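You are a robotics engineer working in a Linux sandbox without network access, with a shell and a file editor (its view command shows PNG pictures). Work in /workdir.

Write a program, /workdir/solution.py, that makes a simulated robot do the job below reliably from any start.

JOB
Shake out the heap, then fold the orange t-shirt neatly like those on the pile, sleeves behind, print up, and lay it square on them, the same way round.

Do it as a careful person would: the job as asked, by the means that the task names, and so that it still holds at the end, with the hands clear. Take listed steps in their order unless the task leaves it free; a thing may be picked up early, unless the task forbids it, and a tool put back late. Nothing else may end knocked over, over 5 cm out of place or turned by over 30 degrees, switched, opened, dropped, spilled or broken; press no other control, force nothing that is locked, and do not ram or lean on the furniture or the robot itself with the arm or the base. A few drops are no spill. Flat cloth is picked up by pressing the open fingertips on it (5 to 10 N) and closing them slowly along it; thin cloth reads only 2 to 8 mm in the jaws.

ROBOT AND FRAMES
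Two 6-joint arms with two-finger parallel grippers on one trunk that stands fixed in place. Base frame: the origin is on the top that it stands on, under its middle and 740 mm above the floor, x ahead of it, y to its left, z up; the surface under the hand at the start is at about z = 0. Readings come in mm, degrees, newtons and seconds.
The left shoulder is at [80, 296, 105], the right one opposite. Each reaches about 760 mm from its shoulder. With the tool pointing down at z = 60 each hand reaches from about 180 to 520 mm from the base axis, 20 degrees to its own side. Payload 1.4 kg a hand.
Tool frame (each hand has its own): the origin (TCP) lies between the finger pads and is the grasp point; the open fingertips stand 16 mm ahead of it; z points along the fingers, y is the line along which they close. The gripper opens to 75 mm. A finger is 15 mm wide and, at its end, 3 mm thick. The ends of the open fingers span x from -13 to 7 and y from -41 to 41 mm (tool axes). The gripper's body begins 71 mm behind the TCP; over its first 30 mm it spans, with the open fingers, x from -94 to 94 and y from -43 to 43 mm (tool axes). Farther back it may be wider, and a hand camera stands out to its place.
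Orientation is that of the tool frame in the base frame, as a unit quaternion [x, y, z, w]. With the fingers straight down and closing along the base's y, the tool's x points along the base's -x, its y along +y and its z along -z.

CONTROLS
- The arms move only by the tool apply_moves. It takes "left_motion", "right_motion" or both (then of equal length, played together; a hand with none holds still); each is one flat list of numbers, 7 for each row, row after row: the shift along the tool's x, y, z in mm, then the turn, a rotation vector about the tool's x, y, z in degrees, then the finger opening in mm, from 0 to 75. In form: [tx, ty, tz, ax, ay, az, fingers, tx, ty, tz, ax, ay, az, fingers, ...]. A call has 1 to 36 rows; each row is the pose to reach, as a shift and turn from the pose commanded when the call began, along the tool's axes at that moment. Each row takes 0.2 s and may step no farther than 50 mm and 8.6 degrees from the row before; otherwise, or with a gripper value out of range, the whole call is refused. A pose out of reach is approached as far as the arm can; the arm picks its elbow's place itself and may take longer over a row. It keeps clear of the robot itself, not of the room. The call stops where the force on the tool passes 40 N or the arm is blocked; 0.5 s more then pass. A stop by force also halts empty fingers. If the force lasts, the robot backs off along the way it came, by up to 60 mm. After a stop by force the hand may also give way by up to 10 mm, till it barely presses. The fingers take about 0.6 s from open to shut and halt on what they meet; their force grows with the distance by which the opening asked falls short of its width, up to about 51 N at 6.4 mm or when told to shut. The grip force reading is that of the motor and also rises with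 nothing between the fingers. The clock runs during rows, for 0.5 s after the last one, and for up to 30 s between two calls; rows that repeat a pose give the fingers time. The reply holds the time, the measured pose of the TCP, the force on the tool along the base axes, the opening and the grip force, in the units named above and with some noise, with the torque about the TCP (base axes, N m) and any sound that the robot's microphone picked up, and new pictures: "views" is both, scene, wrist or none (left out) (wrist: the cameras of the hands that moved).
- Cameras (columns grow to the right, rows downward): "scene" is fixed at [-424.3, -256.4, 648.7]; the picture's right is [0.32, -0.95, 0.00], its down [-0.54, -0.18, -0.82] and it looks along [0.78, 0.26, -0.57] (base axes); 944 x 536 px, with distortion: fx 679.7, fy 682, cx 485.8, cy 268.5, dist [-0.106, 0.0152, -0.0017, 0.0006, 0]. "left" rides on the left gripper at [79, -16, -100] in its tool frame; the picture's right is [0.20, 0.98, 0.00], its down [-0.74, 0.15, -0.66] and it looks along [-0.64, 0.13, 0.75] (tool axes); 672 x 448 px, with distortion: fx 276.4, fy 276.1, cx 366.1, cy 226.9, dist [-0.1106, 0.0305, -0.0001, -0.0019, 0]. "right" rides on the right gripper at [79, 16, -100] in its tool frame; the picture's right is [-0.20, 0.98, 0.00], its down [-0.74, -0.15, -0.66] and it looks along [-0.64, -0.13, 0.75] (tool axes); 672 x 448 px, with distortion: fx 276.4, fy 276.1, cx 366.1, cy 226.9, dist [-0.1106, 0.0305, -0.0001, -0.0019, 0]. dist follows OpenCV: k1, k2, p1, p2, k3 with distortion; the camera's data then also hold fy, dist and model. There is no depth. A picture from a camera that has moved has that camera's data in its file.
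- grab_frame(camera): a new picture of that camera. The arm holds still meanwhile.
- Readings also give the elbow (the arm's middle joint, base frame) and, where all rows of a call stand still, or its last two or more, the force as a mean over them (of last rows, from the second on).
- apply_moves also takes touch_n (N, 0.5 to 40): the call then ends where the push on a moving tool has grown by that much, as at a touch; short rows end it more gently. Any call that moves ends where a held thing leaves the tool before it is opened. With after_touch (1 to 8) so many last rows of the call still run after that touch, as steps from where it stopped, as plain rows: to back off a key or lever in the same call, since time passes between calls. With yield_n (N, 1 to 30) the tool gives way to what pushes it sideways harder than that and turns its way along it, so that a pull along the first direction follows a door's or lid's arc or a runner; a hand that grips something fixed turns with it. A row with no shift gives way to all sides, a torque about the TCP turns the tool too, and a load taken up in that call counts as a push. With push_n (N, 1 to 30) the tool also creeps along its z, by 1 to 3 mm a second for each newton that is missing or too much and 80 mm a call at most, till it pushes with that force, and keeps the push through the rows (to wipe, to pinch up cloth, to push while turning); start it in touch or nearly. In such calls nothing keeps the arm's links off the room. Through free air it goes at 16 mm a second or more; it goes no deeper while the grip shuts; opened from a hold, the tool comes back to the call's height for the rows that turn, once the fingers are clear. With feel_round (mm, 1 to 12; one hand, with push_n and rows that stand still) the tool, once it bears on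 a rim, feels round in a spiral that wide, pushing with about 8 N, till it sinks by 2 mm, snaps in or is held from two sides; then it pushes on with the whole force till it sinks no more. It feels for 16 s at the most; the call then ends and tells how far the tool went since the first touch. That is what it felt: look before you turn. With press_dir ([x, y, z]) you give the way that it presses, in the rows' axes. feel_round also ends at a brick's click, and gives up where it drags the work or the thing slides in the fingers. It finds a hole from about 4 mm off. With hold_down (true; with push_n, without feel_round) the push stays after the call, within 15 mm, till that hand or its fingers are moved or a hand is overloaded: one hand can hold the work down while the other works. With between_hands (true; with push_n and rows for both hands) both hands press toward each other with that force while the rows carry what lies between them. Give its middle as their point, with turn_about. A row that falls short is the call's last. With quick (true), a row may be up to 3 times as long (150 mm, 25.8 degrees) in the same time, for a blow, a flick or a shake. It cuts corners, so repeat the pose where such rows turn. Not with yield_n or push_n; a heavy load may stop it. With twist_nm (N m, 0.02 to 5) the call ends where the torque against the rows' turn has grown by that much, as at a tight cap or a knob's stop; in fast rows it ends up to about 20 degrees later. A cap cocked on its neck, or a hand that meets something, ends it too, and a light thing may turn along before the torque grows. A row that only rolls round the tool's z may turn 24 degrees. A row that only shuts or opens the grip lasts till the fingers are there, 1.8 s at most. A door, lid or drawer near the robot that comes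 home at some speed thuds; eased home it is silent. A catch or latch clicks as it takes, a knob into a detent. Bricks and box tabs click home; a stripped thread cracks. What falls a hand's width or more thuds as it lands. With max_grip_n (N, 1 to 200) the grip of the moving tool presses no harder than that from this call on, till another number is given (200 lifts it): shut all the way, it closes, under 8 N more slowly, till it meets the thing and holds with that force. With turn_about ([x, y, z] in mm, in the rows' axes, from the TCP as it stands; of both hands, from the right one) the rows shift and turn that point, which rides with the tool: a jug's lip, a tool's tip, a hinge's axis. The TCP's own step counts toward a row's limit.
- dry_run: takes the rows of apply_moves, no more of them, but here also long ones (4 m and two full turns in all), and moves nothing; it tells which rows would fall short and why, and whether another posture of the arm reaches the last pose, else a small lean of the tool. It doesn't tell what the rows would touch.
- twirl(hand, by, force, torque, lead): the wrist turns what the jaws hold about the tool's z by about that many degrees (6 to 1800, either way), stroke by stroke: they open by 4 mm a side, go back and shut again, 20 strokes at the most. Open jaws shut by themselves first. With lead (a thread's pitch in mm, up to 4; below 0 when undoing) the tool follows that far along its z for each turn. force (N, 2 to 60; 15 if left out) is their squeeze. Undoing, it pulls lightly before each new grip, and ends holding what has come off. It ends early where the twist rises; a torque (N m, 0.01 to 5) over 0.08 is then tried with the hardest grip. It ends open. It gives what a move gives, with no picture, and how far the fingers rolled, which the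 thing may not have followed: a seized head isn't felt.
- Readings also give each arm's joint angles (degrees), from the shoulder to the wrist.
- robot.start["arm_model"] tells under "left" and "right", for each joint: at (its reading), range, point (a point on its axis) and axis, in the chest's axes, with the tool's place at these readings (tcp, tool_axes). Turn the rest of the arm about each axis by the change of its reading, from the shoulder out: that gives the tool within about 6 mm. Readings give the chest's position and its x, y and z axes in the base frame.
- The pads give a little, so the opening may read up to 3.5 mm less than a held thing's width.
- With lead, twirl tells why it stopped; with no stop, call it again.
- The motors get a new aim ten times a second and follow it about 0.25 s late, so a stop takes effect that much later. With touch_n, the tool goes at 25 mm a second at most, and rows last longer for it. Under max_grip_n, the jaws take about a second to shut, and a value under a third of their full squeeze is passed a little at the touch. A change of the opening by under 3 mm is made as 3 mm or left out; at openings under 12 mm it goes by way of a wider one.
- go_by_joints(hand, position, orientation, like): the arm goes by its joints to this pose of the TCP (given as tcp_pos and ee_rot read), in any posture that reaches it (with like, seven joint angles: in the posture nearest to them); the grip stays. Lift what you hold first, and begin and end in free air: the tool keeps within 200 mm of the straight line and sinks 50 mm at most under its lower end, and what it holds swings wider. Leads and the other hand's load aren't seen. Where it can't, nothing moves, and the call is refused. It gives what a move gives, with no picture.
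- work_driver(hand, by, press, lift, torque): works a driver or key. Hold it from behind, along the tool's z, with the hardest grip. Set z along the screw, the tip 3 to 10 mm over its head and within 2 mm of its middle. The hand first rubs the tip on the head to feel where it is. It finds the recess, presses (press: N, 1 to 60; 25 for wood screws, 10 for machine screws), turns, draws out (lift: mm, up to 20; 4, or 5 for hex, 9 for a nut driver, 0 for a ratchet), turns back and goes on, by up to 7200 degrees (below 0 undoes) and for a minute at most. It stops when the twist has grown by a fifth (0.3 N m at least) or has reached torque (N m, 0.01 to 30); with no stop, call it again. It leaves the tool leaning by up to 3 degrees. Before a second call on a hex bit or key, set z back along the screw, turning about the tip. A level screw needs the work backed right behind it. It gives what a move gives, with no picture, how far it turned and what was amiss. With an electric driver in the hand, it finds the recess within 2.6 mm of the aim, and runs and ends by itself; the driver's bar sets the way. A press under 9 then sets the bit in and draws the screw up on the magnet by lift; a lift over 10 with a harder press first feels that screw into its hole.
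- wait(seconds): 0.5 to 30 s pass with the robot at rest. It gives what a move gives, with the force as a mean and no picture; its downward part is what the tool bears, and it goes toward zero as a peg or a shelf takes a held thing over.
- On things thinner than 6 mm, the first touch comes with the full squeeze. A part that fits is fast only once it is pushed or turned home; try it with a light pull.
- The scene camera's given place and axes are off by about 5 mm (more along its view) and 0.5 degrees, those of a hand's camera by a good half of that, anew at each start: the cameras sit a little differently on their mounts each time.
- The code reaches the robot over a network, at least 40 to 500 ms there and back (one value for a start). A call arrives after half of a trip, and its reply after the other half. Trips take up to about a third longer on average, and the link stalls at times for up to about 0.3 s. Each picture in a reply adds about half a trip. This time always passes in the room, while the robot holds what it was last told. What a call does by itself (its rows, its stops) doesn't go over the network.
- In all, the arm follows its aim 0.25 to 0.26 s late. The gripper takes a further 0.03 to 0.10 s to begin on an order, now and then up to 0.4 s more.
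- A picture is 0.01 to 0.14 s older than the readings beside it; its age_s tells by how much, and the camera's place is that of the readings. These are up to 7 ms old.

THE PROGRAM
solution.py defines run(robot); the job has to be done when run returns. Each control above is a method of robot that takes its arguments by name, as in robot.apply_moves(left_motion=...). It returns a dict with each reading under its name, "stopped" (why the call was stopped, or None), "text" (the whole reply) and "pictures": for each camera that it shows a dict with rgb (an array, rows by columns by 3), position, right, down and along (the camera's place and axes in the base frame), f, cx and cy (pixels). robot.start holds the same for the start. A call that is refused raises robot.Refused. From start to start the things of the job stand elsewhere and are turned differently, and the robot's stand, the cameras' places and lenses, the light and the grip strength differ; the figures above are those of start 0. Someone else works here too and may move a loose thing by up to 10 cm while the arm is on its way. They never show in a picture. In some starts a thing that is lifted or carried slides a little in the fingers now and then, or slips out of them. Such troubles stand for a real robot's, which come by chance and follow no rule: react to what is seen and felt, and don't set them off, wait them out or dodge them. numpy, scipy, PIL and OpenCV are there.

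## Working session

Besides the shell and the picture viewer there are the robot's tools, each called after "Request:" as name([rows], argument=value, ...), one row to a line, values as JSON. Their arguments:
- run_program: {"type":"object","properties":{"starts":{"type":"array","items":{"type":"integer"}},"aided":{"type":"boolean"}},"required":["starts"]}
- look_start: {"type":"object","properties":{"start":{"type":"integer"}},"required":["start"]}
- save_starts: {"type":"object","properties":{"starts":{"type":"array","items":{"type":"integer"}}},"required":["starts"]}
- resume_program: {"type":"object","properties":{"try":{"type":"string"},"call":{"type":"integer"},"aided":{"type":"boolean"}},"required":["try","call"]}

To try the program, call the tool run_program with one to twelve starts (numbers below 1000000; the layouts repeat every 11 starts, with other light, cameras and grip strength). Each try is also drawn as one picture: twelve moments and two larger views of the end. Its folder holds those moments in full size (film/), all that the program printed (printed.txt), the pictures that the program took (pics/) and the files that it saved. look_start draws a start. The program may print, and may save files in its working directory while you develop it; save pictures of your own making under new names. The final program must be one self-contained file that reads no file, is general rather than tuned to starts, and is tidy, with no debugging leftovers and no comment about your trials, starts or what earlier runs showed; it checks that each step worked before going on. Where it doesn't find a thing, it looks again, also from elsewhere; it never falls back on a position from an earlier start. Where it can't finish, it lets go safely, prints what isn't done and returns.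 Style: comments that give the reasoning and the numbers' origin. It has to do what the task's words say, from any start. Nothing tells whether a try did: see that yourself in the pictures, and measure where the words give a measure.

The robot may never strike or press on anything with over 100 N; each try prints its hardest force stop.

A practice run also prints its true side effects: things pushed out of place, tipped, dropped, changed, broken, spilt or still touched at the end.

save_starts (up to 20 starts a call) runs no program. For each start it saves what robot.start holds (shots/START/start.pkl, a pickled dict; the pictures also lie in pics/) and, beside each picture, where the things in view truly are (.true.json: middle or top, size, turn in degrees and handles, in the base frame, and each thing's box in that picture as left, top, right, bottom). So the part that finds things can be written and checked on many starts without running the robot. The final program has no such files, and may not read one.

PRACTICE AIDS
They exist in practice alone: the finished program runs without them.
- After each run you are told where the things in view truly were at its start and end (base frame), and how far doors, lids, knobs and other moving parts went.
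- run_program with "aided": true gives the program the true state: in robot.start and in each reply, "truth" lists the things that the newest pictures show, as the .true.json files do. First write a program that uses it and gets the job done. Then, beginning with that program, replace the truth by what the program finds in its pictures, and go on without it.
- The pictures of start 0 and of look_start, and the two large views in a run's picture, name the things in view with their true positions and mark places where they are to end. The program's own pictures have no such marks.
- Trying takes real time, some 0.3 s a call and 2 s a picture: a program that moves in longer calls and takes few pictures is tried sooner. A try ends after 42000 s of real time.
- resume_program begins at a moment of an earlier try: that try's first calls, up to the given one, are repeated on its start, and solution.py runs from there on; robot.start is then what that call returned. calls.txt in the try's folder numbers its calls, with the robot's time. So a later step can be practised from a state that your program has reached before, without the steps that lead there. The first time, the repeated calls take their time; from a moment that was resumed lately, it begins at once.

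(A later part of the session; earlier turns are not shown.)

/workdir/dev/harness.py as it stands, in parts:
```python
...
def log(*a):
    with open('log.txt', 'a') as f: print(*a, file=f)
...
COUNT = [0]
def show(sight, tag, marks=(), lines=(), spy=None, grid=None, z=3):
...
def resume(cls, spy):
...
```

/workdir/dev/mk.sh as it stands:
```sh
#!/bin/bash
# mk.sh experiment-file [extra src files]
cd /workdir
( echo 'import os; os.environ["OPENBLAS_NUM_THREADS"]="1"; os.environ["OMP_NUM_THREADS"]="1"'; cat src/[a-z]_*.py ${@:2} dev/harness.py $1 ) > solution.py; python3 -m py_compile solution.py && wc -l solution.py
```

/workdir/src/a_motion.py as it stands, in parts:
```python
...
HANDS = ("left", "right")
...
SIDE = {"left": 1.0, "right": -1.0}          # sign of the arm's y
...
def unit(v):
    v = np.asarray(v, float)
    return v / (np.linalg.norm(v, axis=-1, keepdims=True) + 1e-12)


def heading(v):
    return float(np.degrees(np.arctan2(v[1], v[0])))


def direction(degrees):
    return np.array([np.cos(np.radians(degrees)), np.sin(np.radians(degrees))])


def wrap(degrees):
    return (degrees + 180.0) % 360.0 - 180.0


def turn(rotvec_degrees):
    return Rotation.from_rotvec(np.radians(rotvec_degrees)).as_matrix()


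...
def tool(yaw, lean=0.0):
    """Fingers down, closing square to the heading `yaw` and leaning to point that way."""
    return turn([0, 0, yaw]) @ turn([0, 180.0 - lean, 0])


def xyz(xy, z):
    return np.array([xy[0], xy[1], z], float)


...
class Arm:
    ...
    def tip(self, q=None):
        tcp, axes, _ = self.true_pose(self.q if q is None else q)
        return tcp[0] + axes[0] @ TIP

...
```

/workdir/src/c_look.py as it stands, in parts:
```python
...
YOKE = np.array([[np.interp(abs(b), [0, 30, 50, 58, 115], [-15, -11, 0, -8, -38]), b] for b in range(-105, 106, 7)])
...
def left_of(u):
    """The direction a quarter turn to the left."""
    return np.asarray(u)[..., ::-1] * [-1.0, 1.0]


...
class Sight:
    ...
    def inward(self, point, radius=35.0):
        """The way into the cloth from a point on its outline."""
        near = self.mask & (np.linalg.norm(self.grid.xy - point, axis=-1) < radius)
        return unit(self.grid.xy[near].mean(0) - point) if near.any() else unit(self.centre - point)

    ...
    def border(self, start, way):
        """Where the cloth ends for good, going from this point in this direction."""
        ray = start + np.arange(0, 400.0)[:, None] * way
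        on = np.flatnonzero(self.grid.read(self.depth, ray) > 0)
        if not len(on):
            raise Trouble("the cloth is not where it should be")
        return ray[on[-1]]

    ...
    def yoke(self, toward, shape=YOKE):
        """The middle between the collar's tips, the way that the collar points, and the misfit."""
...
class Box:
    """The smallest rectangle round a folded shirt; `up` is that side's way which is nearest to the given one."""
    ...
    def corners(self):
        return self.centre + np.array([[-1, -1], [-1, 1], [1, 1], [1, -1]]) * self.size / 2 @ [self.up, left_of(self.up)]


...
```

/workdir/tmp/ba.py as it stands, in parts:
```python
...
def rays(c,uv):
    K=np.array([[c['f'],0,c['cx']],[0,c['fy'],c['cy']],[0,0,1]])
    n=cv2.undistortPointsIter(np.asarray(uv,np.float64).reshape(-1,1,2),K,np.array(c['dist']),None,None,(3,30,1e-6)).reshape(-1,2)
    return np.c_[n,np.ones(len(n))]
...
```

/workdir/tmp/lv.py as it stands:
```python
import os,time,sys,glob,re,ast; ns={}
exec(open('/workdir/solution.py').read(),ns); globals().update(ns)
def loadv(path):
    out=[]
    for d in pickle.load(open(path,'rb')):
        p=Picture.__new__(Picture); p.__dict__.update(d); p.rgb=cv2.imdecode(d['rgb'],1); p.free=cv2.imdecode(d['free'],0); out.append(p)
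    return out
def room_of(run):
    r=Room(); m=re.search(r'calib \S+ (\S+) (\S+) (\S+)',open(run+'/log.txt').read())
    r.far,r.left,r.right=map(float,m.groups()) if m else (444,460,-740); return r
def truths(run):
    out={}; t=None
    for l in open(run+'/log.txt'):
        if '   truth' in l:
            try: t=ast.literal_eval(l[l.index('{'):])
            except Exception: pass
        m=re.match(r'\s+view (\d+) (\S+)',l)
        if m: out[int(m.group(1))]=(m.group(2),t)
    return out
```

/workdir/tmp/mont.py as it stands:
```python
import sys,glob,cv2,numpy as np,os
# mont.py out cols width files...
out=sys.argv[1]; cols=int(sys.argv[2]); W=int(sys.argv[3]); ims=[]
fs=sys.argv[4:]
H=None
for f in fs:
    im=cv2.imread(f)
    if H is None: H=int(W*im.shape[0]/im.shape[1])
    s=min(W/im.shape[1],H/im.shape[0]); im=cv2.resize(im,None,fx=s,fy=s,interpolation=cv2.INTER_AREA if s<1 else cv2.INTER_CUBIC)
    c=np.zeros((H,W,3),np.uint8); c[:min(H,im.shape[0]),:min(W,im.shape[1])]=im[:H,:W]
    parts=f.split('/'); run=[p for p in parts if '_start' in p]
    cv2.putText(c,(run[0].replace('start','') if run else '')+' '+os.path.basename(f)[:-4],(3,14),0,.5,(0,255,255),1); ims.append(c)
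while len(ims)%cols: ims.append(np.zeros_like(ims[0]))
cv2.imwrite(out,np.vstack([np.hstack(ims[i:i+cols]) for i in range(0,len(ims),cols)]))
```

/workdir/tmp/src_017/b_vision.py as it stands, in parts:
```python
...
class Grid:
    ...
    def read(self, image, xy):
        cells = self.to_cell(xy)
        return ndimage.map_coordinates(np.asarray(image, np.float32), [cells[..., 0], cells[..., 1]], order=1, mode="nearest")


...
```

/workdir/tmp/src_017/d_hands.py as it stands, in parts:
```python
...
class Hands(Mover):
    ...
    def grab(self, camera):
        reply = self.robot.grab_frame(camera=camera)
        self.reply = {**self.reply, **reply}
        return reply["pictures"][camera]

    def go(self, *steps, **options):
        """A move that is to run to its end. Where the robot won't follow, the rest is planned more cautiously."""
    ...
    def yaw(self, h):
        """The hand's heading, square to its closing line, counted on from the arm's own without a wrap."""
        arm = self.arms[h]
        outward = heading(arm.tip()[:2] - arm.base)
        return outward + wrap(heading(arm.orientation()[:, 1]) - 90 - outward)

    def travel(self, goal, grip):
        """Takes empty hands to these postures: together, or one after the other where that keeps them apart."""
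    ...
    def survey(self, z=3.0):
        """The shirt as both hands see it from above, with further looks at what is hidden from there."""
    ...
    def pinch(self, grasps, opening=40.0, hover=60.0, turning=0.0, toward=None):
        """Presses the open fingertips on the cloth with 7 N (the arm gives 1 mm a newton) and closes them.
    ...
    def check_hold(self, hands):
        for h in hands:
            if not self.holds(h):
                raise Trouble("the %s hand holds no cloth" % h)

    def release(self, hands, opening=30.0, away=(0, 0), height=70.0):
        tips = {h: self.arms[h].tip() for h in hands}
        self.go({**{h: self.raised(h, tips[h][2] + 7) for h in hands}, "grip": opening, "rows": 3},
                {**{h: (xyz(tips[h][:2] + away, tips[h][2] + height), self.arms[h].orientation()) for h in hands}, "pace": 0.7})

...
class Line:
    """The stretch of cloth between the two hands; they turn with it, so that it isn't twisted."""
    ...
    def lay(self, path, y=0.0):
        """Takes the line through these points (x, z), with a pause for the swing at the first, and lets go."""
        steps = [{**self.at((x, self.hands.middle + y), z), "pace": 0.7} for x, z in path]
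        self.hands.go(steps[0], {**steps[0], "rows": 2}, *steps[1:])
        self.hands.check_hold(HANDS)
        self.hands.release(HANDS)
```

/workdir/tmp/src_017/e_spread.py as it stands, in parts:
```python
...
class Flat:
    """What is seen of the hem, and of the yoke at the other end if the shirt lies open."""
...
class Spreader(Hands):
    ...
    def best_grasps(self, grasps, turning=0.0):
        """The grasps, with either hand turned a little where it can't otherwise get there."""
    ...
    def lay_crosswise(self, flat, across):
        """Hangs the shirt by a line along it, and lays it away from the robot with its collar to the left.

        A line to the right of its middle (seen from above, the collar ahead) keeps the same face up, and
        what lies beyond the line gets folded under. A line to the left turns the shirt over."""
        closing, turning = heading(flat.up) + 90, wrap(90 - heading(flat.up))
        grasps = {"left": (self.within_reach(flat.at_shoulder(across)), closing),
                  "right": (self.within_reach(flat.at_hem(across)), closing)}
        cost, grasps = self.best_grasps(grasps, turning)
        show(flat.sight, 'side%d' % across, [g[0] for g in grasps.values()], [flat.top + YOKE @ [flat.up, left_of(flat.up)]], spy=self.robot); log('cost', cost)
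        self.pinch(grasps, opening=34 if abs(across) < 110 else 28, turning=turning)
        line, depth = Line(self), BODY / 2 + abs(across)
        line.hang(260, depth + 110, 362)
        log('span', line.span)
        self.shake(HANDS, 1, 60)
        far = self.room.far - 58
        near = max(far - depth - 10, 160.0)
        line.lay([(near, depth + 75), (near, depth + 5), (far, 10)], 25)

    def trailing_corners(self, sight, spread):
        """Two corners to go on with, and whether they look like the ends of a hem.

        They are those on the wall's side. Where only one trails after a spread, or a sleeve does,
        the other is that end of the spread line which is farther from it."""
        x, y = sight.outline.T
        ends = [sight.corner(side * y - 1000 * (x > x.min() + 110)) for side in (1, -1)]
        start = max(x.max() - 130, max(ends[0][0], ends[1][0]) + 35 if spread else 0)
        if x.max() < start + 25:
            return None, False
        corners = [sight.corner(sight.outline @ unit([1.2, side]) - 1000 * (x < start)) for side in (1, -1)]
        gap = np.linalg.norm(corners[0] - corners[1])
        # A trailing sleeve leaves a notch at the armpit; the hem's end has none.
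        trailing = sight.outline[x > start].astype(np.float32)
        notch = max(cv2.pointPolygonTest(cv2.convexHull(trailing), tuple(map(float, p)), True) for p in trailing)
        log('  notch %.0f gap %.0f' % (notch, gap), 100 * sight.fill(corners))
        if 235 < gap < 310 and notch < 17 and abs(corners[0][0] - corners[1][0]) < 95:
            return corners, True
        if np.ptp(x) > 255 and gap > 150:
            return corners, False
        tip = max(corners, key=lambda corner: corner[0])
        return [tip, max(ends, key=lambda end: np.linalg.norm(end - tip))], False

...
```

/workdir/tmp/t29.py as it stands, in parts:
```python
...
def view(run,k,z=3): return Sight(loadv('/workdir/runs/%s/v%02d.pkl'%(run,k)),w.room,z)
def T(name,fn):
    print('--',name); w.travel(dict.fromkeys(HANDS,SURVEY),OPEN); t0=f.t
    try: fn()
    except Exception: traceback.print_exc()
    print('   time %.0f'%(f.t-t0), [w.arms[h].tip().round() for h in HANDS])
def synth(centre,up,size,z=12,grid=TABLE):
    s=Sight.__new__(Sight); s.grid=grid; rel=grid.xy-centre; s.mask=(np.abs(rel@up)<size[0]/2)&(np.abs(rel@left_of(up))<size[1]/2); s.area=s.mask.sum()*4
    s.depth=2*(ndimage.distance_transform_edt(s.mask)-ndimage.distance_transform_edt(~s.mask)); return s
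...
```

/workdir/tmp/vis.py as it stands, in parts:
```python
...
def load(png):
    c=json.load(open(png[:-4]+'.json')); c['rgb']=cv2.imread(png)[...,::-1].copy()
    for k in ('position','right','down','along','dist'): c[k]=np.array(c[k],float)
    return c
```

View /workdir/tmp/m.jpg

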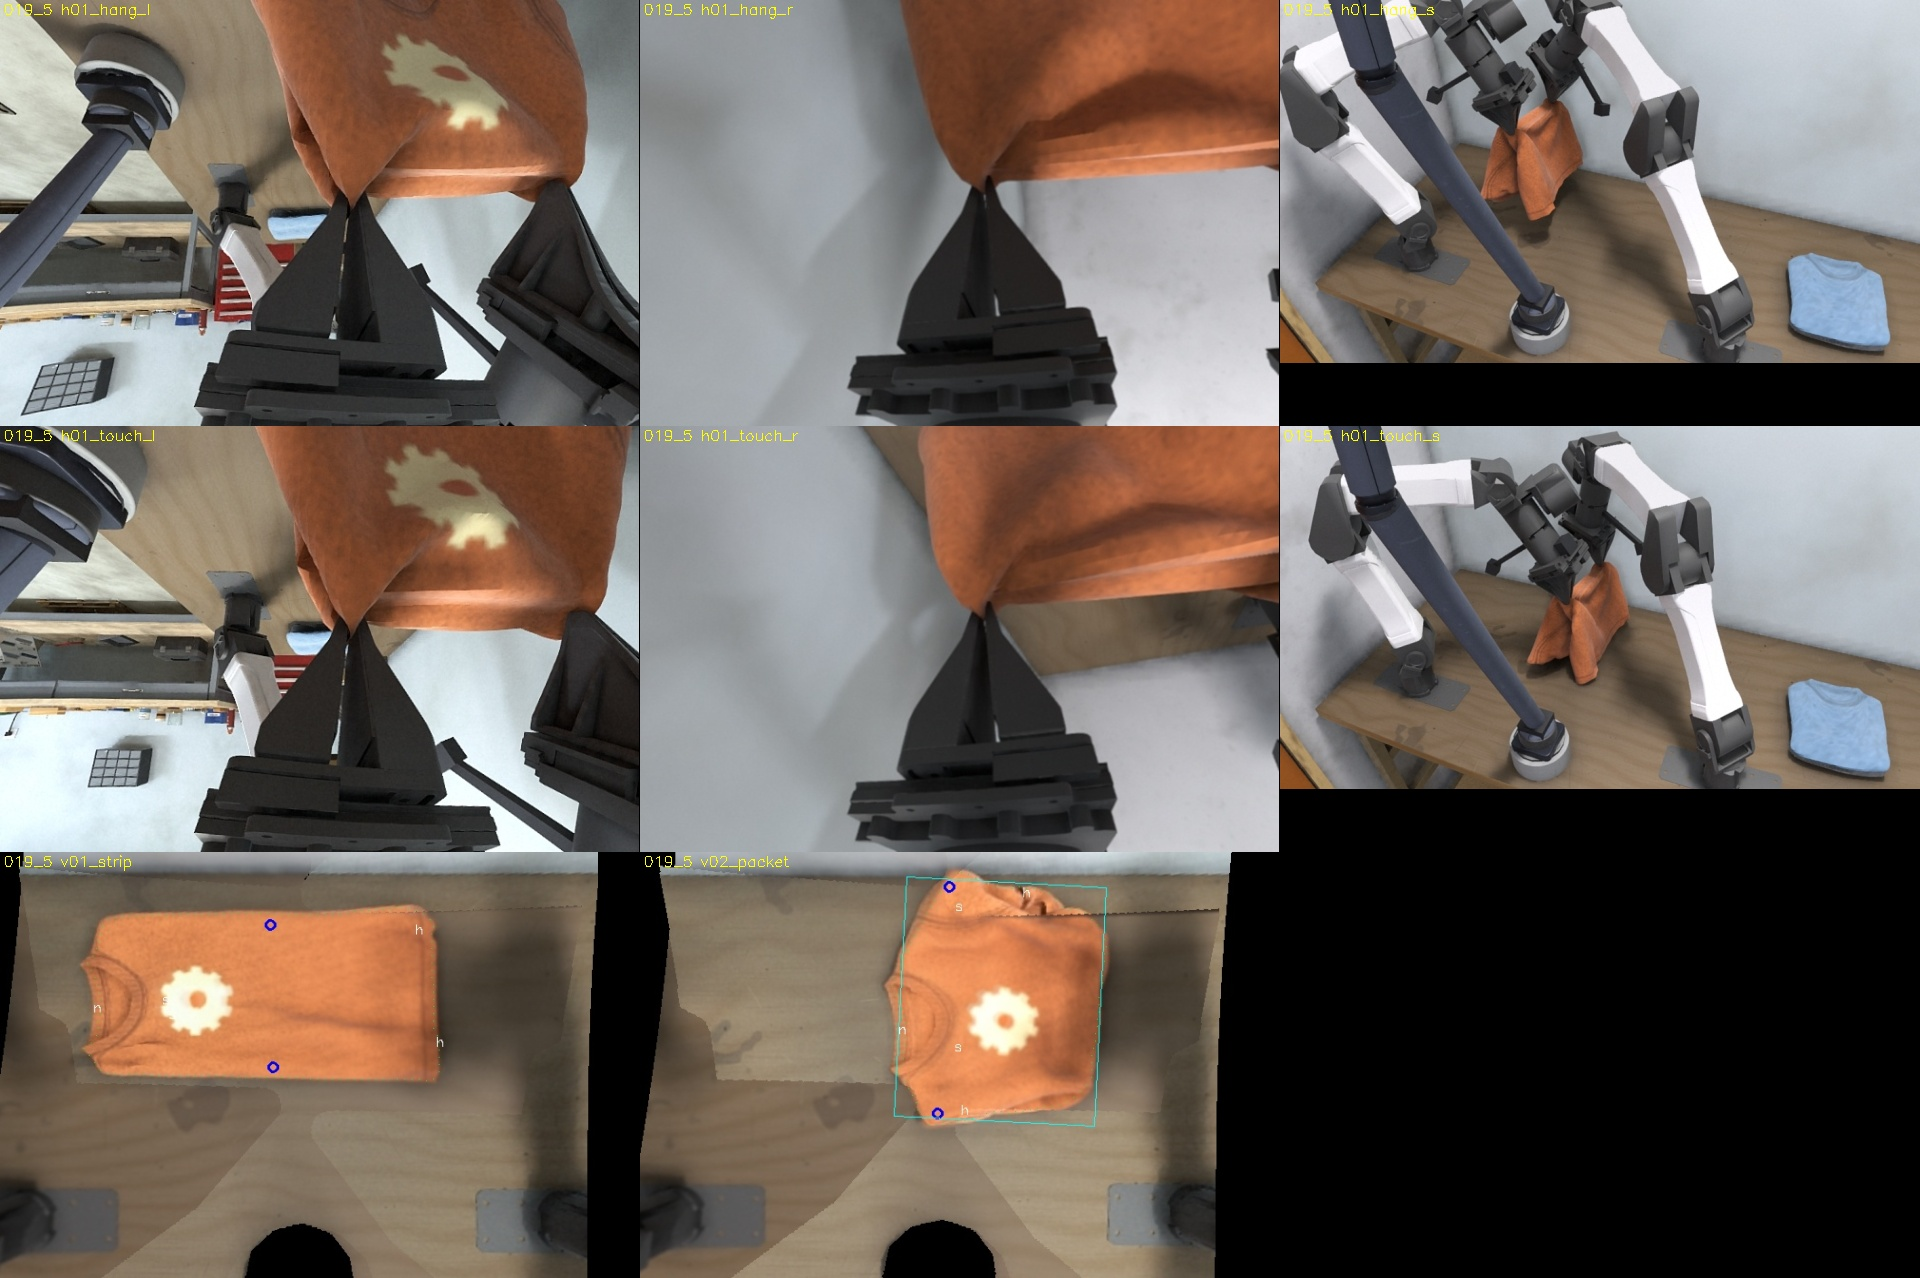

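```bash
cd /workdir; python3 - <<'E'
import re
s=open('src/e_spread.py').read()
old=s[s.index("        far = self.room.far - 58\n"):s.index("    def trailing_corners")]
new='''        # The lower sleeve touches first, and has to be moving away from the robot then, so that it trails.
        far = self.room.far - 58
        near = max(far - depth - 5, 165.0)
        line.lay([(near - 55, depth + 95), (near - 5, depth + 50), (near + 20, depth - 8), (far, 10)], 25)

'''
s=s.replace(old,new); open('src/e_spread.py','w').write(s)
E
cat > dev/e14.py <<'E'
LIMIT = 1e9
class Strip:
    """`at` counts down from the collar's tips and in from the far edge"""
    def __init__(self, sight):
        up = direction(90); out = -left_of(up); along = sight.outline @ up; self.sight = sight
        edge = np.array([sight.border(sight.centre + (t - sight.centre @ up) * up, out) for t in np.linspace(along.min() + 30, along.max() - 70, 12)])
        slope, offset = np.polyfit(edge @ up, edge @ out, 1)
        self.up = unit(up + slope * out); self.inward = left_of(self.up)
        self.top, way, self.misfit = sight.yoke(self.up, YOKE[np.abs(YOKE[:, 1]) <= 70])
        self.half = (self.top - offset * out) @ self.inward; self.origin = self.top - self.half * self.inward
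        self.length = (self.top - sight.border(self.top - 200 * self.up, -self.up)) @ self.up
        self.widths = [(sight.border(self.at(t, 40), self.inward) - self.origin) @ self.inward for t in (60, 100, 140, 200, 280, self.length - 30)]
        log('strip half %.0f length %.0f misfit %.1f way %.0f head %.0f' % (self.half, self.length, self.misfit, heading(way) - heading(self.up), heading(self.up)), np.round(self.widths), self.origin)
    def at(self, down, across): return self.origin - down * self.up + across * self.inward
def shots(w, spy, tag, cams=('scene',)):
    for c in cams: cv2.imwrite('h%02d_%s_%s.jpg' % (COUNT[0], tag, c[0]), w.grab(c)['rgb'][..., ::-1])
def fold_over(w, travel, land, pitch, loft, cams=('scene',)):
    a = {h: w.arms[h].tip()[:2] for h in HANDS}; R = {h: tool(w.yaw(h)) for h in HANDS}; steps = []
    for f in (.05, .2, .35, .5, .65, .8, .92, 1):
        st = {'pace': .55}
        for h, d in travel.items():
            n = np.linalg.norm(d); z = min(loft * n + 18, 24 + .95 * n * f, land + 1.0 * n * (1 - f))
            st[h] = (xyz(a[h] + f * d, z), turn(pitch * f * unit(np.cross([0, 0, 1.], xyz(d, 0)))) @ R[h])
        steps.append(st)
    w.go(*steps[:5]); w.check_hold(HANDS); shots(w, w.robot, 'mid', cams); w.go(*steps[5:]); w.check_hold(HANDS); shots(w, w.robot, 'down', cams[1:])
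    w.release(HANDS, 28, 20 * unit(sum(travel.values())), 60)
def second_fold(w, s, spy, var):
    st = Strip(s); W = np.clip(2 * st.half, 162, 172); n, u = st.inward, st.up
    hem = s.border(s.border(st.at(st.length - 40, W), n) - 12 * n, -u) + 10 * u
    rel = s.outline - st.origin; tip = s.outline[(rel @ n - 1000 * (rel @ u < -220)).argmax()]; way = s.inward(tip); log('sleeve tip', (tip - st.origin) @ np.array([-u, n]).T)
    gs = {'left': (tip + 16 * way, heading(way) + 90), 'right': (hem, heading(n) if 'x' in var else heading(u))}; cost, gs = w.best_grasps(gs); log('cost', cost)
    show(s, 'fold1', [g[0] for g in gs.values()] + [st.top], [[st.at(0, 0), st.at(st.length, 0), st.at(st.length, W), st.at(0, W)]], spy=spy)
    w.pinch(gs, opening=30)
    d = {h: (w.arms[h].tip()[:2] - st.origin) @ n - W for h in HANDS}; log('flaps', d)
    fold_over(w, {h: -(2 * d[h] - 8) * n for h in HANDS}, 18, 40, .4)
def half_fold(w, s, spy, var):
    st = Strip(s); u, n = st.up, st.inward; mid = st.at(st.length - 30, 80)
    far, near = (s.border(s.border(mid, k * n) - 14 * k * n, -u) + 13 * u for k in (-1, 1))
    cost, gs = w.best_grasps({'left': (far, heading(n)), 'right': (near, heading(n) if 'x' in var else heading(u))}); log('cost', cost)
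    show(s, 'strip', [far, near], spy=spy); w.pinch(gs, opening=36)
    tips = {h: w.arms[h].tip()[:2] for h in HANDS}; span = np.linalg.norm(far - near); centre = np.mean(st.widths[2:5]) / 2
    fold_over(w, {h: st.at(25, centre - SIDE[h] * span / 2) - tips[h] for h in HANDS}, 24, 20, .45, ('scene', 'left', 'right'))
def carry(w, s, spy, goal, goal_heading, top, var):
    box = Box(s, direction(90)); u = box.up; n = left_of(u); log('packet', box.centre, heading(u), box.size, box.fill)
    turning = wrap(goal_heading + 180 - heading(u)); gs = {}
    for h in HANDS:
        out = unit(u - SIDE[h] * n); corner = s.border(box.centre + (box.size[0] / 2 - 70) * u - SIDE[h] * (box.size[1] / 2 - 55) * n, out)
        gs[h] = (corner - 14 * out, heading(out))
    cost, gs = w.best_grasps(gs, turning); log('cost', cost, gs)
    show(s, 'packet', [g[0] for g in gs.values()], [box.corners()], spy=spy, z=12); w.pinch(gs, opening=46, turning=turning)
    b = Line(w); c = direction(goal_heading); hang = (b.centre - box.centre) @ u + box.size[0] / 2; aside = (b.centre - box.centre) @ n
    end = goal + (hang - box.size[0] / 2) * c + aside * left_of(-c); along = b.heading + turning; start = end - (hang + 5) * c; log('hang', hang, 'span', b.span, b.heading, b.skew)
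    slow = lambda p, *steps: [{**s, 'pace': p} for s in steps]
    w.go(*slow(.6, b.at(b.centre - 15 * u, 50, b.heading), b.at(b.centre - 90 * u, hang + 30, b.heading))); w.check_hold(HANDS); shots(w, spy, 'lift', ('scene', 'left', 'right'))
    here = b.centre - 90 * u
    w.go(*slow(.6, *[b.at(here + f * (start - here), hang + top + 35, b.heading + min(1, 1.3 * f) * turning) for f in (.25, .5, .75, 1)]), {'hold': HANDS, 'rows': 3}); w.check_hold(HANDS); shots(w, spy, 'over', ('scene', 'left', 'right'))
    w.go(*slow(.45, b.at(start + 12 * c, hang + top - 5, along), b.at(end - 20 * c, top + 42, along), b.at(end, top + 18, along))); w.check_hold(HANDS); w.release(HANDS, 30)
def experiment(spy):
    w = resume(Pusher, spy); var = ''
    w.lay_crosswise(Flat(w.survey()), 82)
    second_fold(w, w.survey(6), spy, var)
    half_fold(w, w.survey(8), spy, var)
    carry(w, w.survey(12), spy, np.array([275., -170]), -15, 0, var)
    s = w.survey(12); box = Box(s, direction(0)); log('packet', box.centre, heading(box.up), box.size, box.fill); show(s, 'end', [], [box.corners()], spy=spy, z=12); shots(w, spy, 'end')
E
dev/mk.sh dev/e14.py; cd tmp; cat > t34.py <<'E'
from t29 import *
ns['shots']=lambda *a,**k: None
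ns['log']=print
s=view('017_start5',3,3); T('fold1',lambda: w.lay_crosswise(Flat(s),82))
s=view('017_start5',4,6)
for v in ('','x'): T('fold2',lambda: second_fold(w,s,spy,v))
s=view('017_start5',5,8)
for v in ('','x'): T('half',lambda: half_fold(w,s,spy,v))
s=synth(np.array([315.,125]),direction(90),(190,172))
for a in (0,-15,-30): T('carry',lambda: carry(w,s,spy,np.array([275.,-170]),a,41,''))
E
python3 t34.py 2>&1 | grep -v '^#' | sed 's/array//g; s/np.float64//g'
```

```text
1419 solution.py
-- fold1
  crowd left row 0 of 14 9 idx 9 [299. 236. 109.]
  crowd right row 0 of 14 10 idx 9 [ 298. -237.  113.]
  flat: yoke 1.6 print 2060 up True length 275
cost 22.46930750357186
  crowd left row 5 of 20 6 idx 113 [144. -41. 114.]
span 358.03295214618305
   time 27 [([387., 204.,  80.]), ([ 387., -154.,   80.])]
-- fold2
strip half 95 length 389 misfit 1.2 way -1 head 91 [224. 293. 267. 240. 243. 244.] [405.4 235. ]
sleeve tip [103.9 292.5]
cost 1.8277344494161192e-17
flaps {'left': (104.51644017118463), 'right': (59.99999437304842)}
   time 12 [([351., 130.,  78.]), ([ 309., -141.,   78.])]
-- fold2
strip half 95 length 389 misfit 1.2 way -1 head 91 [224. 293. 267. 240. 243. 244.] [405.4 235. ]
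sleeve tip [103.9 292.5]
cost 9.581771376468987e-11
flaps {'left': (104.5164385891162), 'right': (59.999991061399015)}
   time 15 [([351., 130.,  78.]), ([ 309., -141.,   78.])]
-- half
strip half 101 length 385 misfit 1.3 way 0 head 91 [176. 178. 179. 182. 186. 187.] [399.8 238.3]
cost 180.30493911605356
   time 16 [([388., 236.,  88.]), ([226., 226.,  81.])]
-- half
strip half 101 length 385 misfit 1.3 way 0 head 91 [176. 178. 179. 182. 186. 187.] [399.8 238.3]
cost 188.04959780964955
   time 16 [([390., 233.,  84.]), ([227., 230.,  84.])]
-- carry
packet [315. 125.] 89.0 [190.9 174.8] 0.9688248132680279
cost 133.97175132910218 {'left': (([390.3, 190.9]), 44.0), 'right': (([239.3, 196.3]), 134.0)}
hang 164.03097990349187 span 150.9656556179824 -2.0498777560500088 {'left': -52.77826744508207, 'right': 41.46590166019298}
   time 22 [([345., -96., 129.]), ([ 342., -247.,  129.])]
-- carry
packet [315. 125.] 89.0 [190.9 174.8] 0.9688248132680279
cost 133.97175132910218 {'left': (([390.3, 190.9]), 44.0), 'right': (([239.3, 196.3]), 134.0)}
hang 164.0309799034036 span 150.96565561568602 -2.0498777561331707 {'left': -52.778267478566114, 'right': 41.46590166027616}
   time 21 [([ 362., -117.,  129.]), ([ 320., -262.,  129.])]
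-- carry
packet [315. 125.] 89.0 [190.9 174.8] 0.9688248132680279
cost 133.97175132910218 {'left': (([390.3, 190.9]), 44.0), 'right': (([239.3, 196.3]), 134.0)}
hang 164.03097990267943 span 150.96565559678857 -2.0498777568144106 {'left': -52.77826775395908, 'right': 41.465901660957385}
   time 20 [([ 373., -141.,  129.]), ([ 295., -270.,  129.])]
```

Request:
resume_program(try="017_start5", call=35, aided=true)

```text
start 5: the program ran to its end; ended at 226 s after 64 calls; force stops 0; side effects: none; picture: runs/020_start5/film.png
truly, at the start (base frame, mm): small orange t-shirt middle [169.0, -89.0, 22.0], its own corners (two of the hem, then the upper outer ends) [[147.0, -4.0, 2.0], [89.0, -75.0, 10.0], [89.0, -159.0, 15.0], [268.0, -50.0, 1.0]], the middle of its top edge [128.0, -191.0, 7.0], 24% lying open; folded blue t-shirt middle [220.0, -482.0, 30.0], turned -88.0 degrees; folded grey t-shirt middle [227.0, -488.0, 10.0], turned -90.0 degrees
truly, at the end (base frame, mm): small orange t-shirt middle [240.0, -125.0, 15.0], its own corners (two of the hem, then the upper outer ends) [[358.0, -154.0, 2.0], [284.0, -229.0, 28.0], [153.0, -83.0, 4.0], [196.0, -85.0, 17.0]], the middle of its top edge [190.0, 6.0, 2.0], 33% lying open
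```

```bash
cd /workdir; cut -c1-210 runs/020_start5/log.txt | grep -v "go_by\|wait" | awk '!(/truth/ && seen[substr($0,5)]++)'; python3 tmp/mont.py tmp/m.jpg 4 500 $(ls runs/020_start5/[hv]*.jpg | sort -t/ -k3.2,3.3 -s)
```

```text
#3 apply 1 rows t=87.0 wall=678  | l [260. 127. 315.] F[-1. -0. -2.] o73.5 g0 | r [ 260. -128.  316.] F[1. 1. 1.] o74.8 g0
#5   truth {'top_z': 44.0, 'own_corners': [[373.0, -106.0, 2.0], [321.0, 176.0, 2.0], [199.0, 139.0, 28.0], [184.0, -215.0, 11.0]], 'lies_open': 0.64, 'neck': [98.0, 1.0, 4.0]}
  flat: yoke 2.1 print 2032 up True length 273
  view 1 side82 call 6 area 77652 unseen 0
cost 27.342554436283677
#7 apply 36 rows t=98.1 wall=702  | l [128. -70.  75.] F[ 1. -1. -0.] o34.0 g0 | r [351. -85. 108.] F[-1. -2. -1.] o33.8 g0
#8 apply 2 rows t=99.4 wall=705  | l [133. -69.  75.] F[-1.  3. -1.] o34.0 g0 | r [344. -46.  76.] F[-2. -1. -1.] o33.8 g0
#9 apply 4 rows t=101.0 wall=715  | l [132. -71.  20.] F[-0.  1.  8.] o34.0 g0 | r [346. -42.  22.] F[-1.  2.  8.] o33.8 g0
#10 apply 8 rows t=103.5 wall=744  | l [133. -69.  20.] F[-0.  1.  3.] o3.0 g58 | r [347. -40.  23.] F[-2. -1.  3.] o3.2 g58
#11 apply 21 rows t=108.7 wall=794  | l [253. 116. 335.] F[-1. -0. -3.] o3.0 g58 | r [ 252. -107.  345.] F[ 0. -0. -3.] o3.0 g58
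#12 apply 2 rows t=112.7 wall=842  | l [251. 187. 337.] F[ 0. -2. -2.] o3.0 g58 | r [ 248. -182.  349.] F[-1.  1.  1.] o3.0 g57
#13 apply 1 rows t=113.9 wall=860  | l [252. 184. 336.] F[ 0. -1. -1.] o3.0 g58 | r [ 248. -177.  348.] F[-1.  2. -1.] o3.0 g58
span 345.43228123447955
#14 apply 4 rows t=115.5 wall=881  | l [252. 184. 336.] F[-0. -0. -1.] o3.0 g58 | r [ 249. -177.  346.] F[ 0.  1. -1.] o3.0 g58
#15 apply 30 rows t=122.7 wall=966  | l [378. 204.  26.] F[-1.  0.  0.] o3.0 g58 | r [ 381. -132.   27.] F[-2.  0. -0.] o3.0 g58
#16 apply 5 rows t=124.5 wall=989  | l [378. 206.  94.] F[-2.  1. -2.] o29.5 g0 | r [ 379. -135.   90.] F[-2. -1. -2.] o30.5 g0
#17 apply 25 rows t=130.5 wall=999  | l [260. 127. 313.] F[ 1.  0. -2.] o74.5 g0 | r [ 261. -128.  316.] F[1. 1. 1.] o75.0 g0
#19   truth {'top_z': 26.0, 'own_corners': [[333.0, -161.0, 9.0], [184.0, -142.0, 2.0], [182.0, 147.0, 1.0], [259.0, 137.0, 15.0]], 'lies_open': 0.67, 'neck': [324.0, 224.0, 2.0]}
strip half 70 length 386 misfit 1.9 way -3 head 88 [215. 228. 220. 223. 224. 218.] [405.2 233.3]
sleeve tip [ 95.2 228.1]
cost 5.269131560580714e-10
  view 2 fold1 call 20 area 81672 unseen 0
#21 apply 15 rows t=137.2 wall=1013  | l [188. 148.  80.] F[ 1. -2.  2.] o29.5 g0 | r [ 181. -128.   77.] F[ 0. -1. -1.] o30.0 g0
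#22 apply 4 rows t=138.8 wall=1025  | l [189. 148.  20.] F[1. 0. 8.] o29.5 g0 | r [ 182. -126.   19.] F[ 0. -0.  8.] o30.0 g0
#23 apply 8 rows t=141.3 wall=1077  | l [188. 144.  20.] F[-0.  0.  7.] o3.0 g58 | r [ 182. -121.   19.] F[-0. -1.  6.] o2.5 g35
flaps {'left': np.float64(50.1448890559561), 'right': np.float64(45.99999345533391)}
#24 apply 10 rows t=144.1 wall=1115  | l [251. 142.  71.] F[ 0. -0. -0.] o3.0 g58 | r [ 240. -129.   62.] F[-2. -0. -0.] o2.5 g35
#25   truth {'top_z': 61.0, 'own_corners': [[333.0, -160.0, 9.0], [248.0, -130.0, 51.0], [239.0, 139.0, 52.0], [279.0, 134.0, 28.0]], 'lies_open': 0.49, 'neck': [319.0, 221.0, 2.0]}
#26 apply 4 rows t=146.2 wall=1141  | l [278. 141.  39.] F[-0.  0.  1.] o3.0 g58 | r [ 268. -128.   33.] F[3. 2. 0.] o2.5 g35
#27 apply 5 rows t=148.1 wall=1168  | l [298. 143.  93.] F[ 1. -0. -1.] o28.0 g0 | r [ 285. -133.   91.] F[ 0. -0. -0.] o28.5 g0
#28 apply 13 rows t=151.5 wall=1180  | l [261. 127. 314.] F[-0. -1.  0.] o75.0 g0 | r [ 261. -128.  314.] F[-1.  2. -2.] o75.0 g0
#30   truth {'top_z': 45.0, 'own_corners': [[332.0, -160.0, 9.0], [285.0, -133.0, 16.0], [266.0, 144.0, 11.0], [304.0, 131.0, 16.0]], 'lies_open': 0.45, 'neck': [321.0, 221.0, 2.0]}
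strip half 74 length 382 misfit 3.7 way 0 head 88 [123. 142. 136. 146. 151. 155.] [404.4 230.5]
cost 215.83933777413904
  view 3 strip call 31 area 53100 unseen 0
#32 apply 30 rows t=162.6 wall=1205  | l [ 374. -126.   66.] F[ 0.  0. -0.] o35.5 g0 | r [ 249. -129.   79.] F[-0.  1.  0.] o35.2 g0
#33 apply 4 rows t=164.3 wall=1219  | l [ 377. -132.   16.] F[-0. -0.  3.] o35.5 g0 | r [ 251. -128.   23.] F[-1. -1.  7.] o35.0 g0
#34 apply 8 rows t=166.7 wall=1251  | l [ 375. -132.   16.] F[-1. -0.  0.] o3.8 g16 | r [ 256. -124.   24.] F[-1.  0.  5.] o4.0 g18
#35 apply 18 rows t=171.5 wall=1302  | l [380.  96. 152.] F[ 1. -1.  1.] o3.8 g15 | r [255.  92. 161.] F[-0. -3. -2.] o4.0 g18
#36   truth {'top_z': 159.0, 'own_corners': [[365.0, 56.0, 140.0], [290.0, 94.0, 140.0], [264.0, 142.0, 10.0], [302.0, 128.0, 17.0]], 'lies_open': 0.23, 'neck': [324.0, 217.0, 2.0]}
#39 apply 8 rows t=175.4 wall=1356  | l [383. 216.  33.] F[-1. -1.  1.] o3.8 g16 | r [263. 209.  46.] F[-1. -4.  1.] o4.0 g18
#40   truth {'top_z': 53.0, 'own_corners': [[377.0, 178.0, 34.0], [291.0, 220.0, 25.0], [267.0, 167.0, 1.0], [304.0, 153.0, 15.0]], 'lies_open': 0.22, 'neck': [324.0, 240.0, 2.0]}
#42 apply 5 rows t=178.1 wall=1395  | l [385. 238.  86.] F[-1. -0. -1.] o28.5 g0 | r [263. 227.  98.] F[-0. -4.  0.] o27.8 g0
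#43 apply 34 rows t=186.4 wall=1417  | l [261. 127. 314.] F[-0.  0. -1.] o75.0 g0 | r [ 260. -128.  316.] F[-1.  1.  1.] o75.0 g0
#45   truth {'top_z': 53.0, 'own_corners': [[365.0, 180.0, 43.0], [288.0, 225.0, 20.0], [267.0, 166.0, 3.0], [304.0, 152.0, 16.0]], 'lies_open': 0.22, 'neck': [324.0, 239.0, 2.0]}
packet [332.8 156.9] 95.0 [169.9 157.2] 0.9315847852402955
cost 134.90208625512267 {'left': (array([396.8, 223.7]), 50.0), 'right': (array([262.8, 207.7]), 140.0)}
  view 4 packet call 46 area 24876 unseen 0
#47 apply 19 rows t=194.3 wall=1439  | l [384. 231.  68.] F[-1. -0. -0.] o46.5 g0 | r [251. 200.  75.] F[ 0. -1.  0.] o45.0 g0
#48 apply 4 rows t=195.9 wall=1468  | l [396. 226.  20.] F[-3. -0.  8.] o46.5 g0 | r [256. 212.  35.] F[ 1. -1.  4.] o45.0 g0
#49 apply 8 rows t=198.4 wall=1537  | l [389. 227.  21.] F[ 1. -1.  1.] o5.0 g11 | r [254. 205.  32.] F[ 0. -2.  2.] o2.0 g9
hang 143.73980004231032 span 134.77391518354577 6.835191104945636 {'left': -48.93441005228637, 'right': 46.78865256443467}
#50 apply 8 rows t=201.0 wall=1593  | l [392. 145. 177.] F[-0. -0. -1.] o4.5 g9 | r [261. 111. 183.] F[ 1. -0. -1.] o2.0 g9
#51   truth {'top_z': 183.0, 'own_corners': [[392.0, 103.0, 159.0], [291.0, 150.0, 131.0], [269.0, 173.0, 1.0], [306.0, 157.0, 18.0]], 'lies_open': 0.21, 'neck': [332.0, 243.0, 2.0]}
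#54 apply 25 rows t=208.5 wall=1742  | l [206. -69. 193.] F[-1.  0. -2.] o4.2 g7 | r [ 170. -213.  196.] F[ 0.  0. -0.] o2.0 g10
#55   truth {'top_z': 193.0, 'own_corners': [[216.0, -101.0, 154.0], [163.0, -185.0, 138.0], [153.0, -61.0, 2.0], [193.0, -70.0, 17.0]], 'lies_open': 0.24, 'neck': [201.0, 21.0, 2.0]}
#58 apply 16 rows t=214.1 wall=1861  | l [ 343. -110.   29.] F[ 1. -1.  1.] o4.2 g7 | r [ 312. -254.   35.] F[1. 0. 0.] o2.0 g10
#59 apply 5 rows t=215.9 wall=1889  | l [ 344. -110.  105.] F[-1.  2. -3.] o29.8 g0 | r [ 314. -255.  103.] F[-0. -2. -0.] o30.5 g0
#60 apply 28 rows t=222.8 wall=1904  | l [260. 127. 316.] F[0. 0. 0.] o74.8 g0 | r [ 260. -128.  314.] F[-2.  1. -2.] o75.0 g0
#62   truth {'top_z': 58.0, 'own_corners': [[358.0, -154.0, 2.0], [284.0, -229.0, 28.0], [153.0, -83.0, 4.0], [196.0, -85.0, 17.0]], 'lies_open': 0.33, 'neck': [190.0, 6.0, 2.0]}
packet [ 254.3 -123.1] 29.000000000000004 [166.5 288.6] 0.7759383186854288
  view 5 end call 63 area 37284 unseen 0
```

View /workdir/tmp/m.jpg

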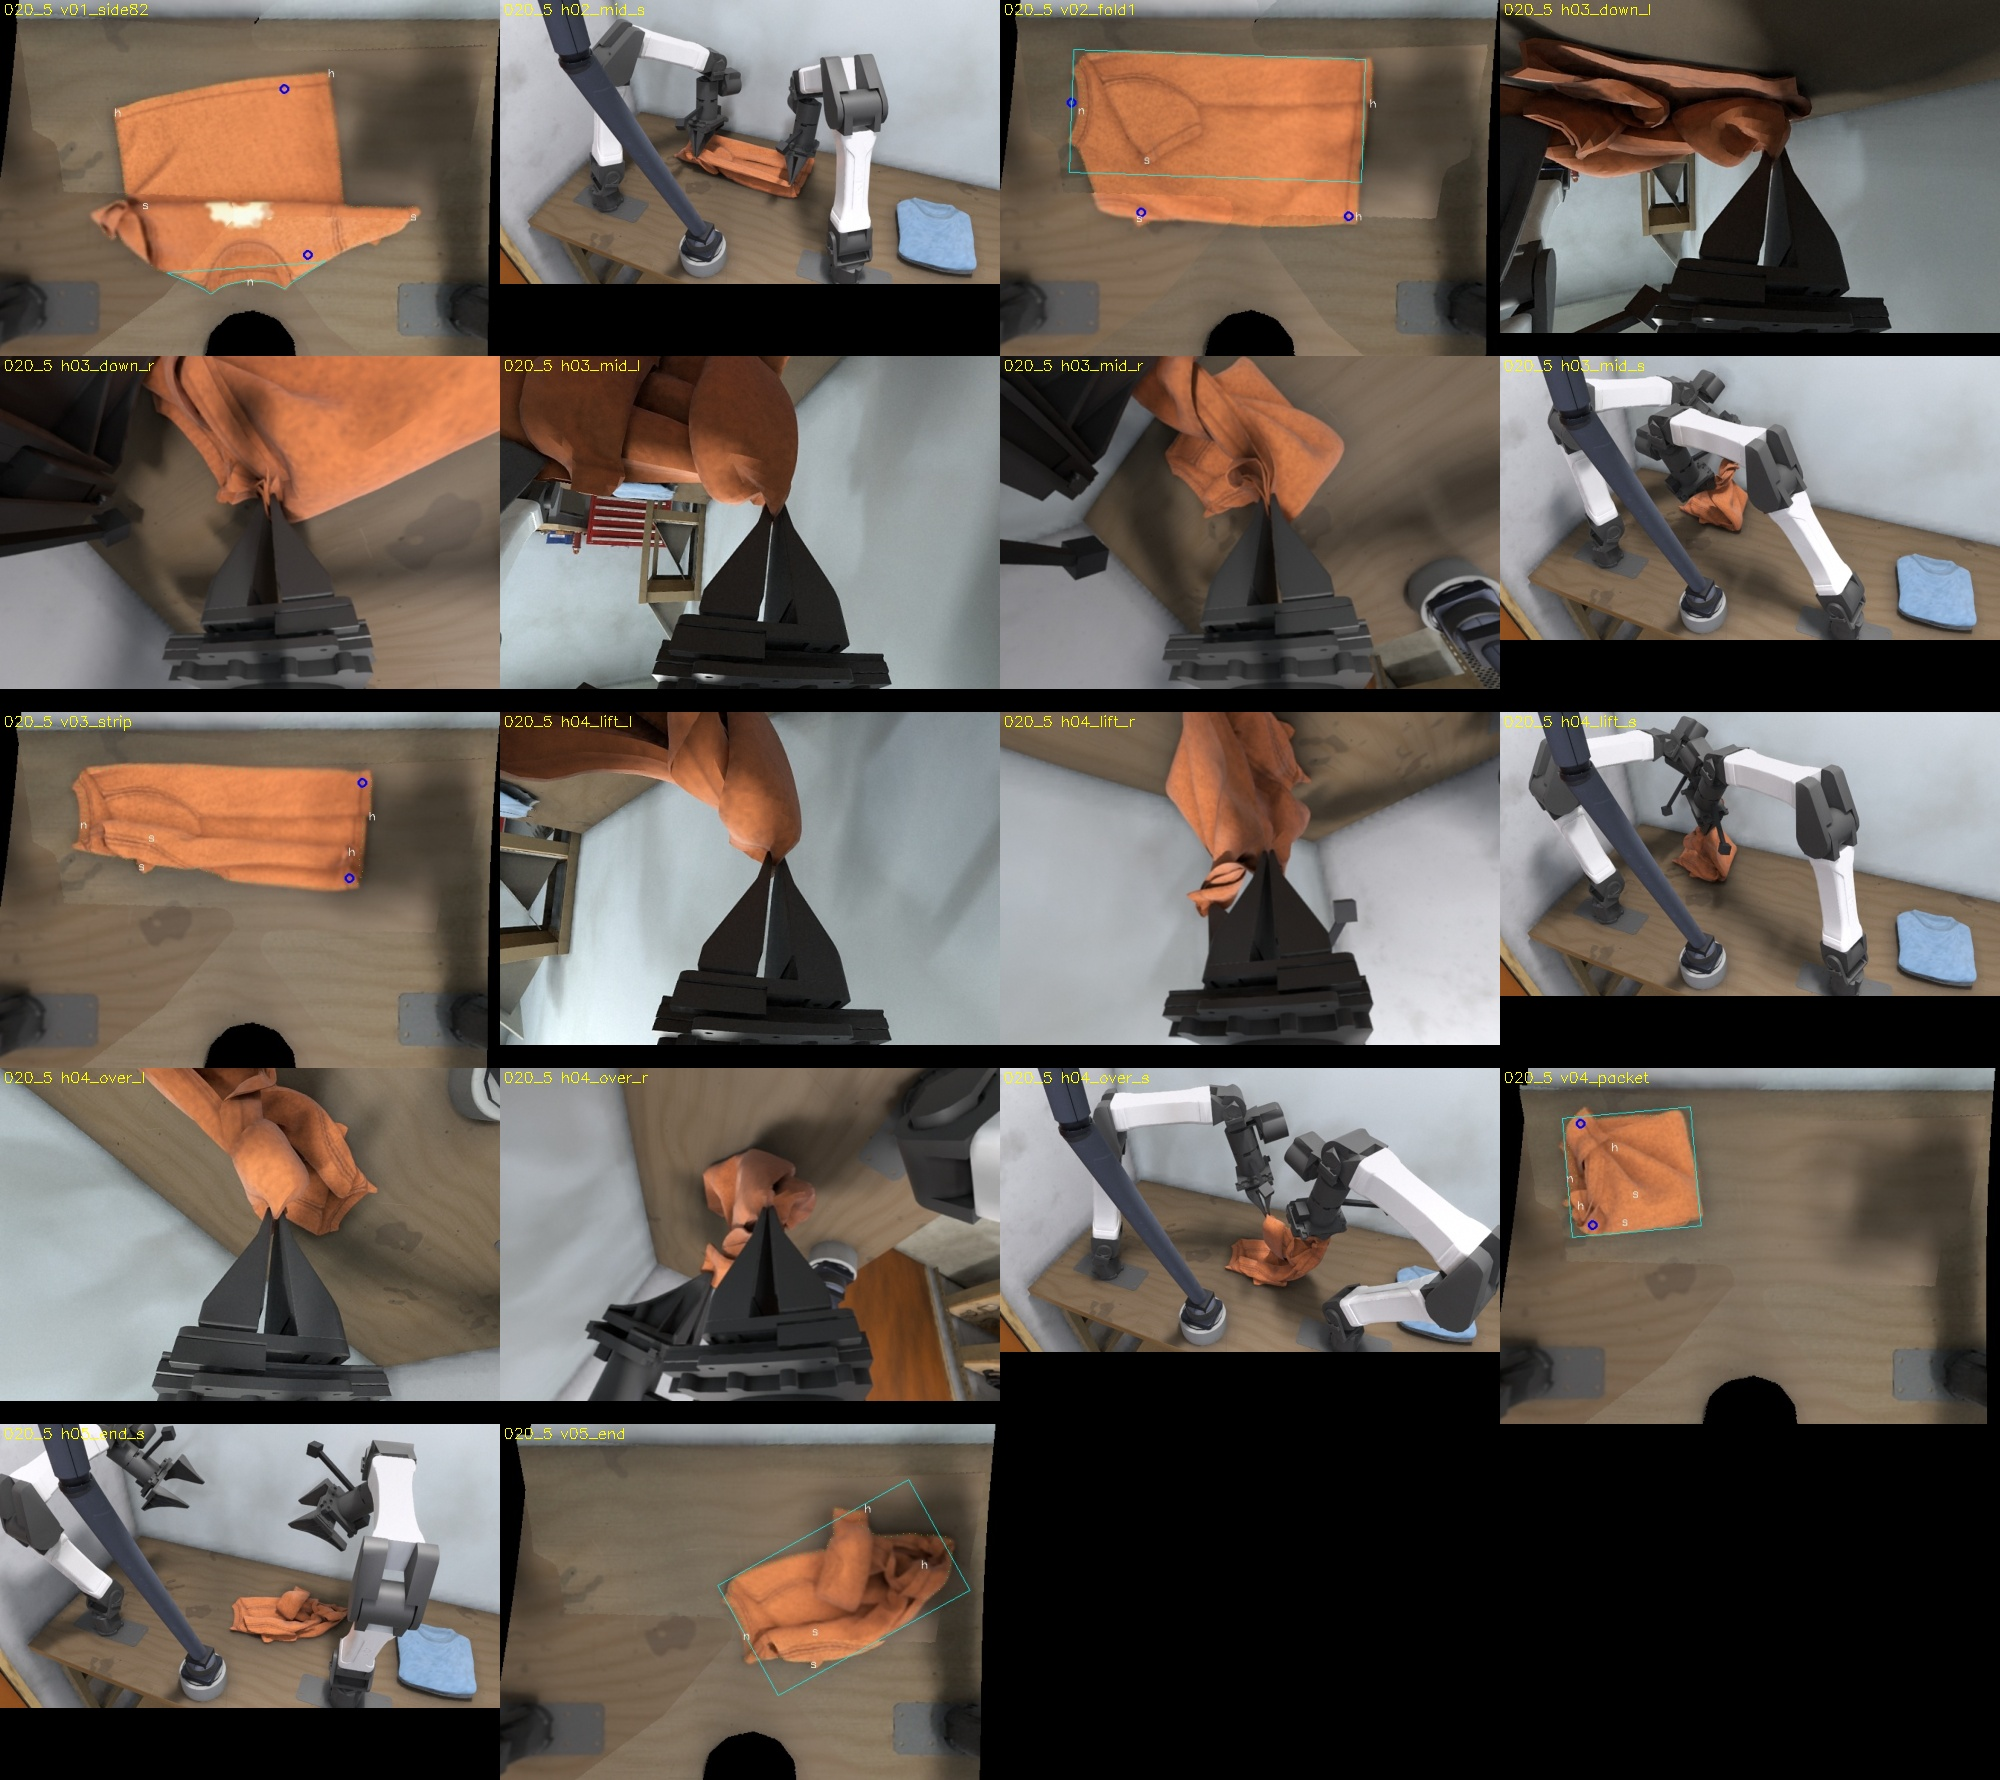

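```bash
cd /workdir; for s in 0 2 5 7 8 9 15; do echo "== $s $(grep variant runs/017_start$s/log.txt)"; python3 - <<E
import pickle,json,glob
t=[x for x in pickle.load(open('shots/$s/start.pkl','rb')).get('truth',[])] if 0 else json.load(open(glob.glob('shots/$s/pics/*scene.true.json')[0]))
t=t if isinstance(t,list) else t.get('things',t)
print([(x['name'][7:11],x['centre'],x.get('yaw')) for x in t if 'folded' in x['name']])
E
grep "^off" runs/017_start$s/log.txt | head -1; done; python3 tmp/mont.py tmp/m.jpg 4 500 $(for s in 0 2 5 8 15; do ls runs/017_start$s/h*tow[AB]*.jpg; done)
```

```text
== 0 variant tM
[('blue', [179.0, -508.0, 30.0], -112.0), ('grey', [178.0, -517.0, 10.0], -115.0)]
off [-15.3 -17.3] turn -1 [('blue', [154.0, -523.0, 30.0], -132.0), ('grey', [167.0, -523.0, 10.0], -127.0)]
== 2 variant tLk
[('blue', [134.0, -521.0, 30.0], -76.0), ('grey', [141.0, -522.0, 10.0], -79.0)]
off [ -5.9 -10.1] turn -8 [('blue', [134.0, -521.0, 30.0], -76.0), ('grey', [141.0, -522.0, 10.0], -79.0)]
== 5 variant tMD
[('blue', [220.0, -482.0, 30.0], -88.0), ('grey', [227.0, -488.0, 10.0], -90.0)]
off [-18.  -31.1] turn -16 [('blue', [193.0, -484.0, 30.0], -103.0), ('grey', [227.0, -488.0, 10.0], -90.0)]
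== 7 variant LU
[('blue', [131.0, -514.0, 30.0], -84.0), ('grey', [138.0, -518.0, 10.0], -87.0)]
off [-1.7 -6.4] turn -6 [('blue', [130.0, -526.0, 30.0], -86.0), ('grey', [138.0, -518.0, 10.0], -87.0)]
== 8 variant MDk
[('blue', [184.0, -505.0, 30.0], -87.0), ('grey', [191.0, -511.0, 10.0], -89.0)]
off [-14.4  -7. ] turn -8 [('blue', [142.0, -506.0, 30.0], -99.0), ('grey', [191.0, -511.0, 10.0], -90.0)]
== 9 variant tLD
[('blue', [219.0, -471.0, 30.0], -95.0), ('grey', [223.0, -478.0, 10.0], -98.0)]
off [19.8 52.2] turn -40 [('blue', [176.0, -479.0, 30.0], -111.0), ('grey', [204.0, -482.0, 10.0], -104.0)]
== 15 variant tHD
[('blue', [214.0, -496.0, 30.0], -69.0), ('grey', [221.0, -496.0, 10.0], -72.0)]
off [  1.7 -30.8] turn -10 [('blue', [152.0, -510.0, 30.0], -94.0)]
```

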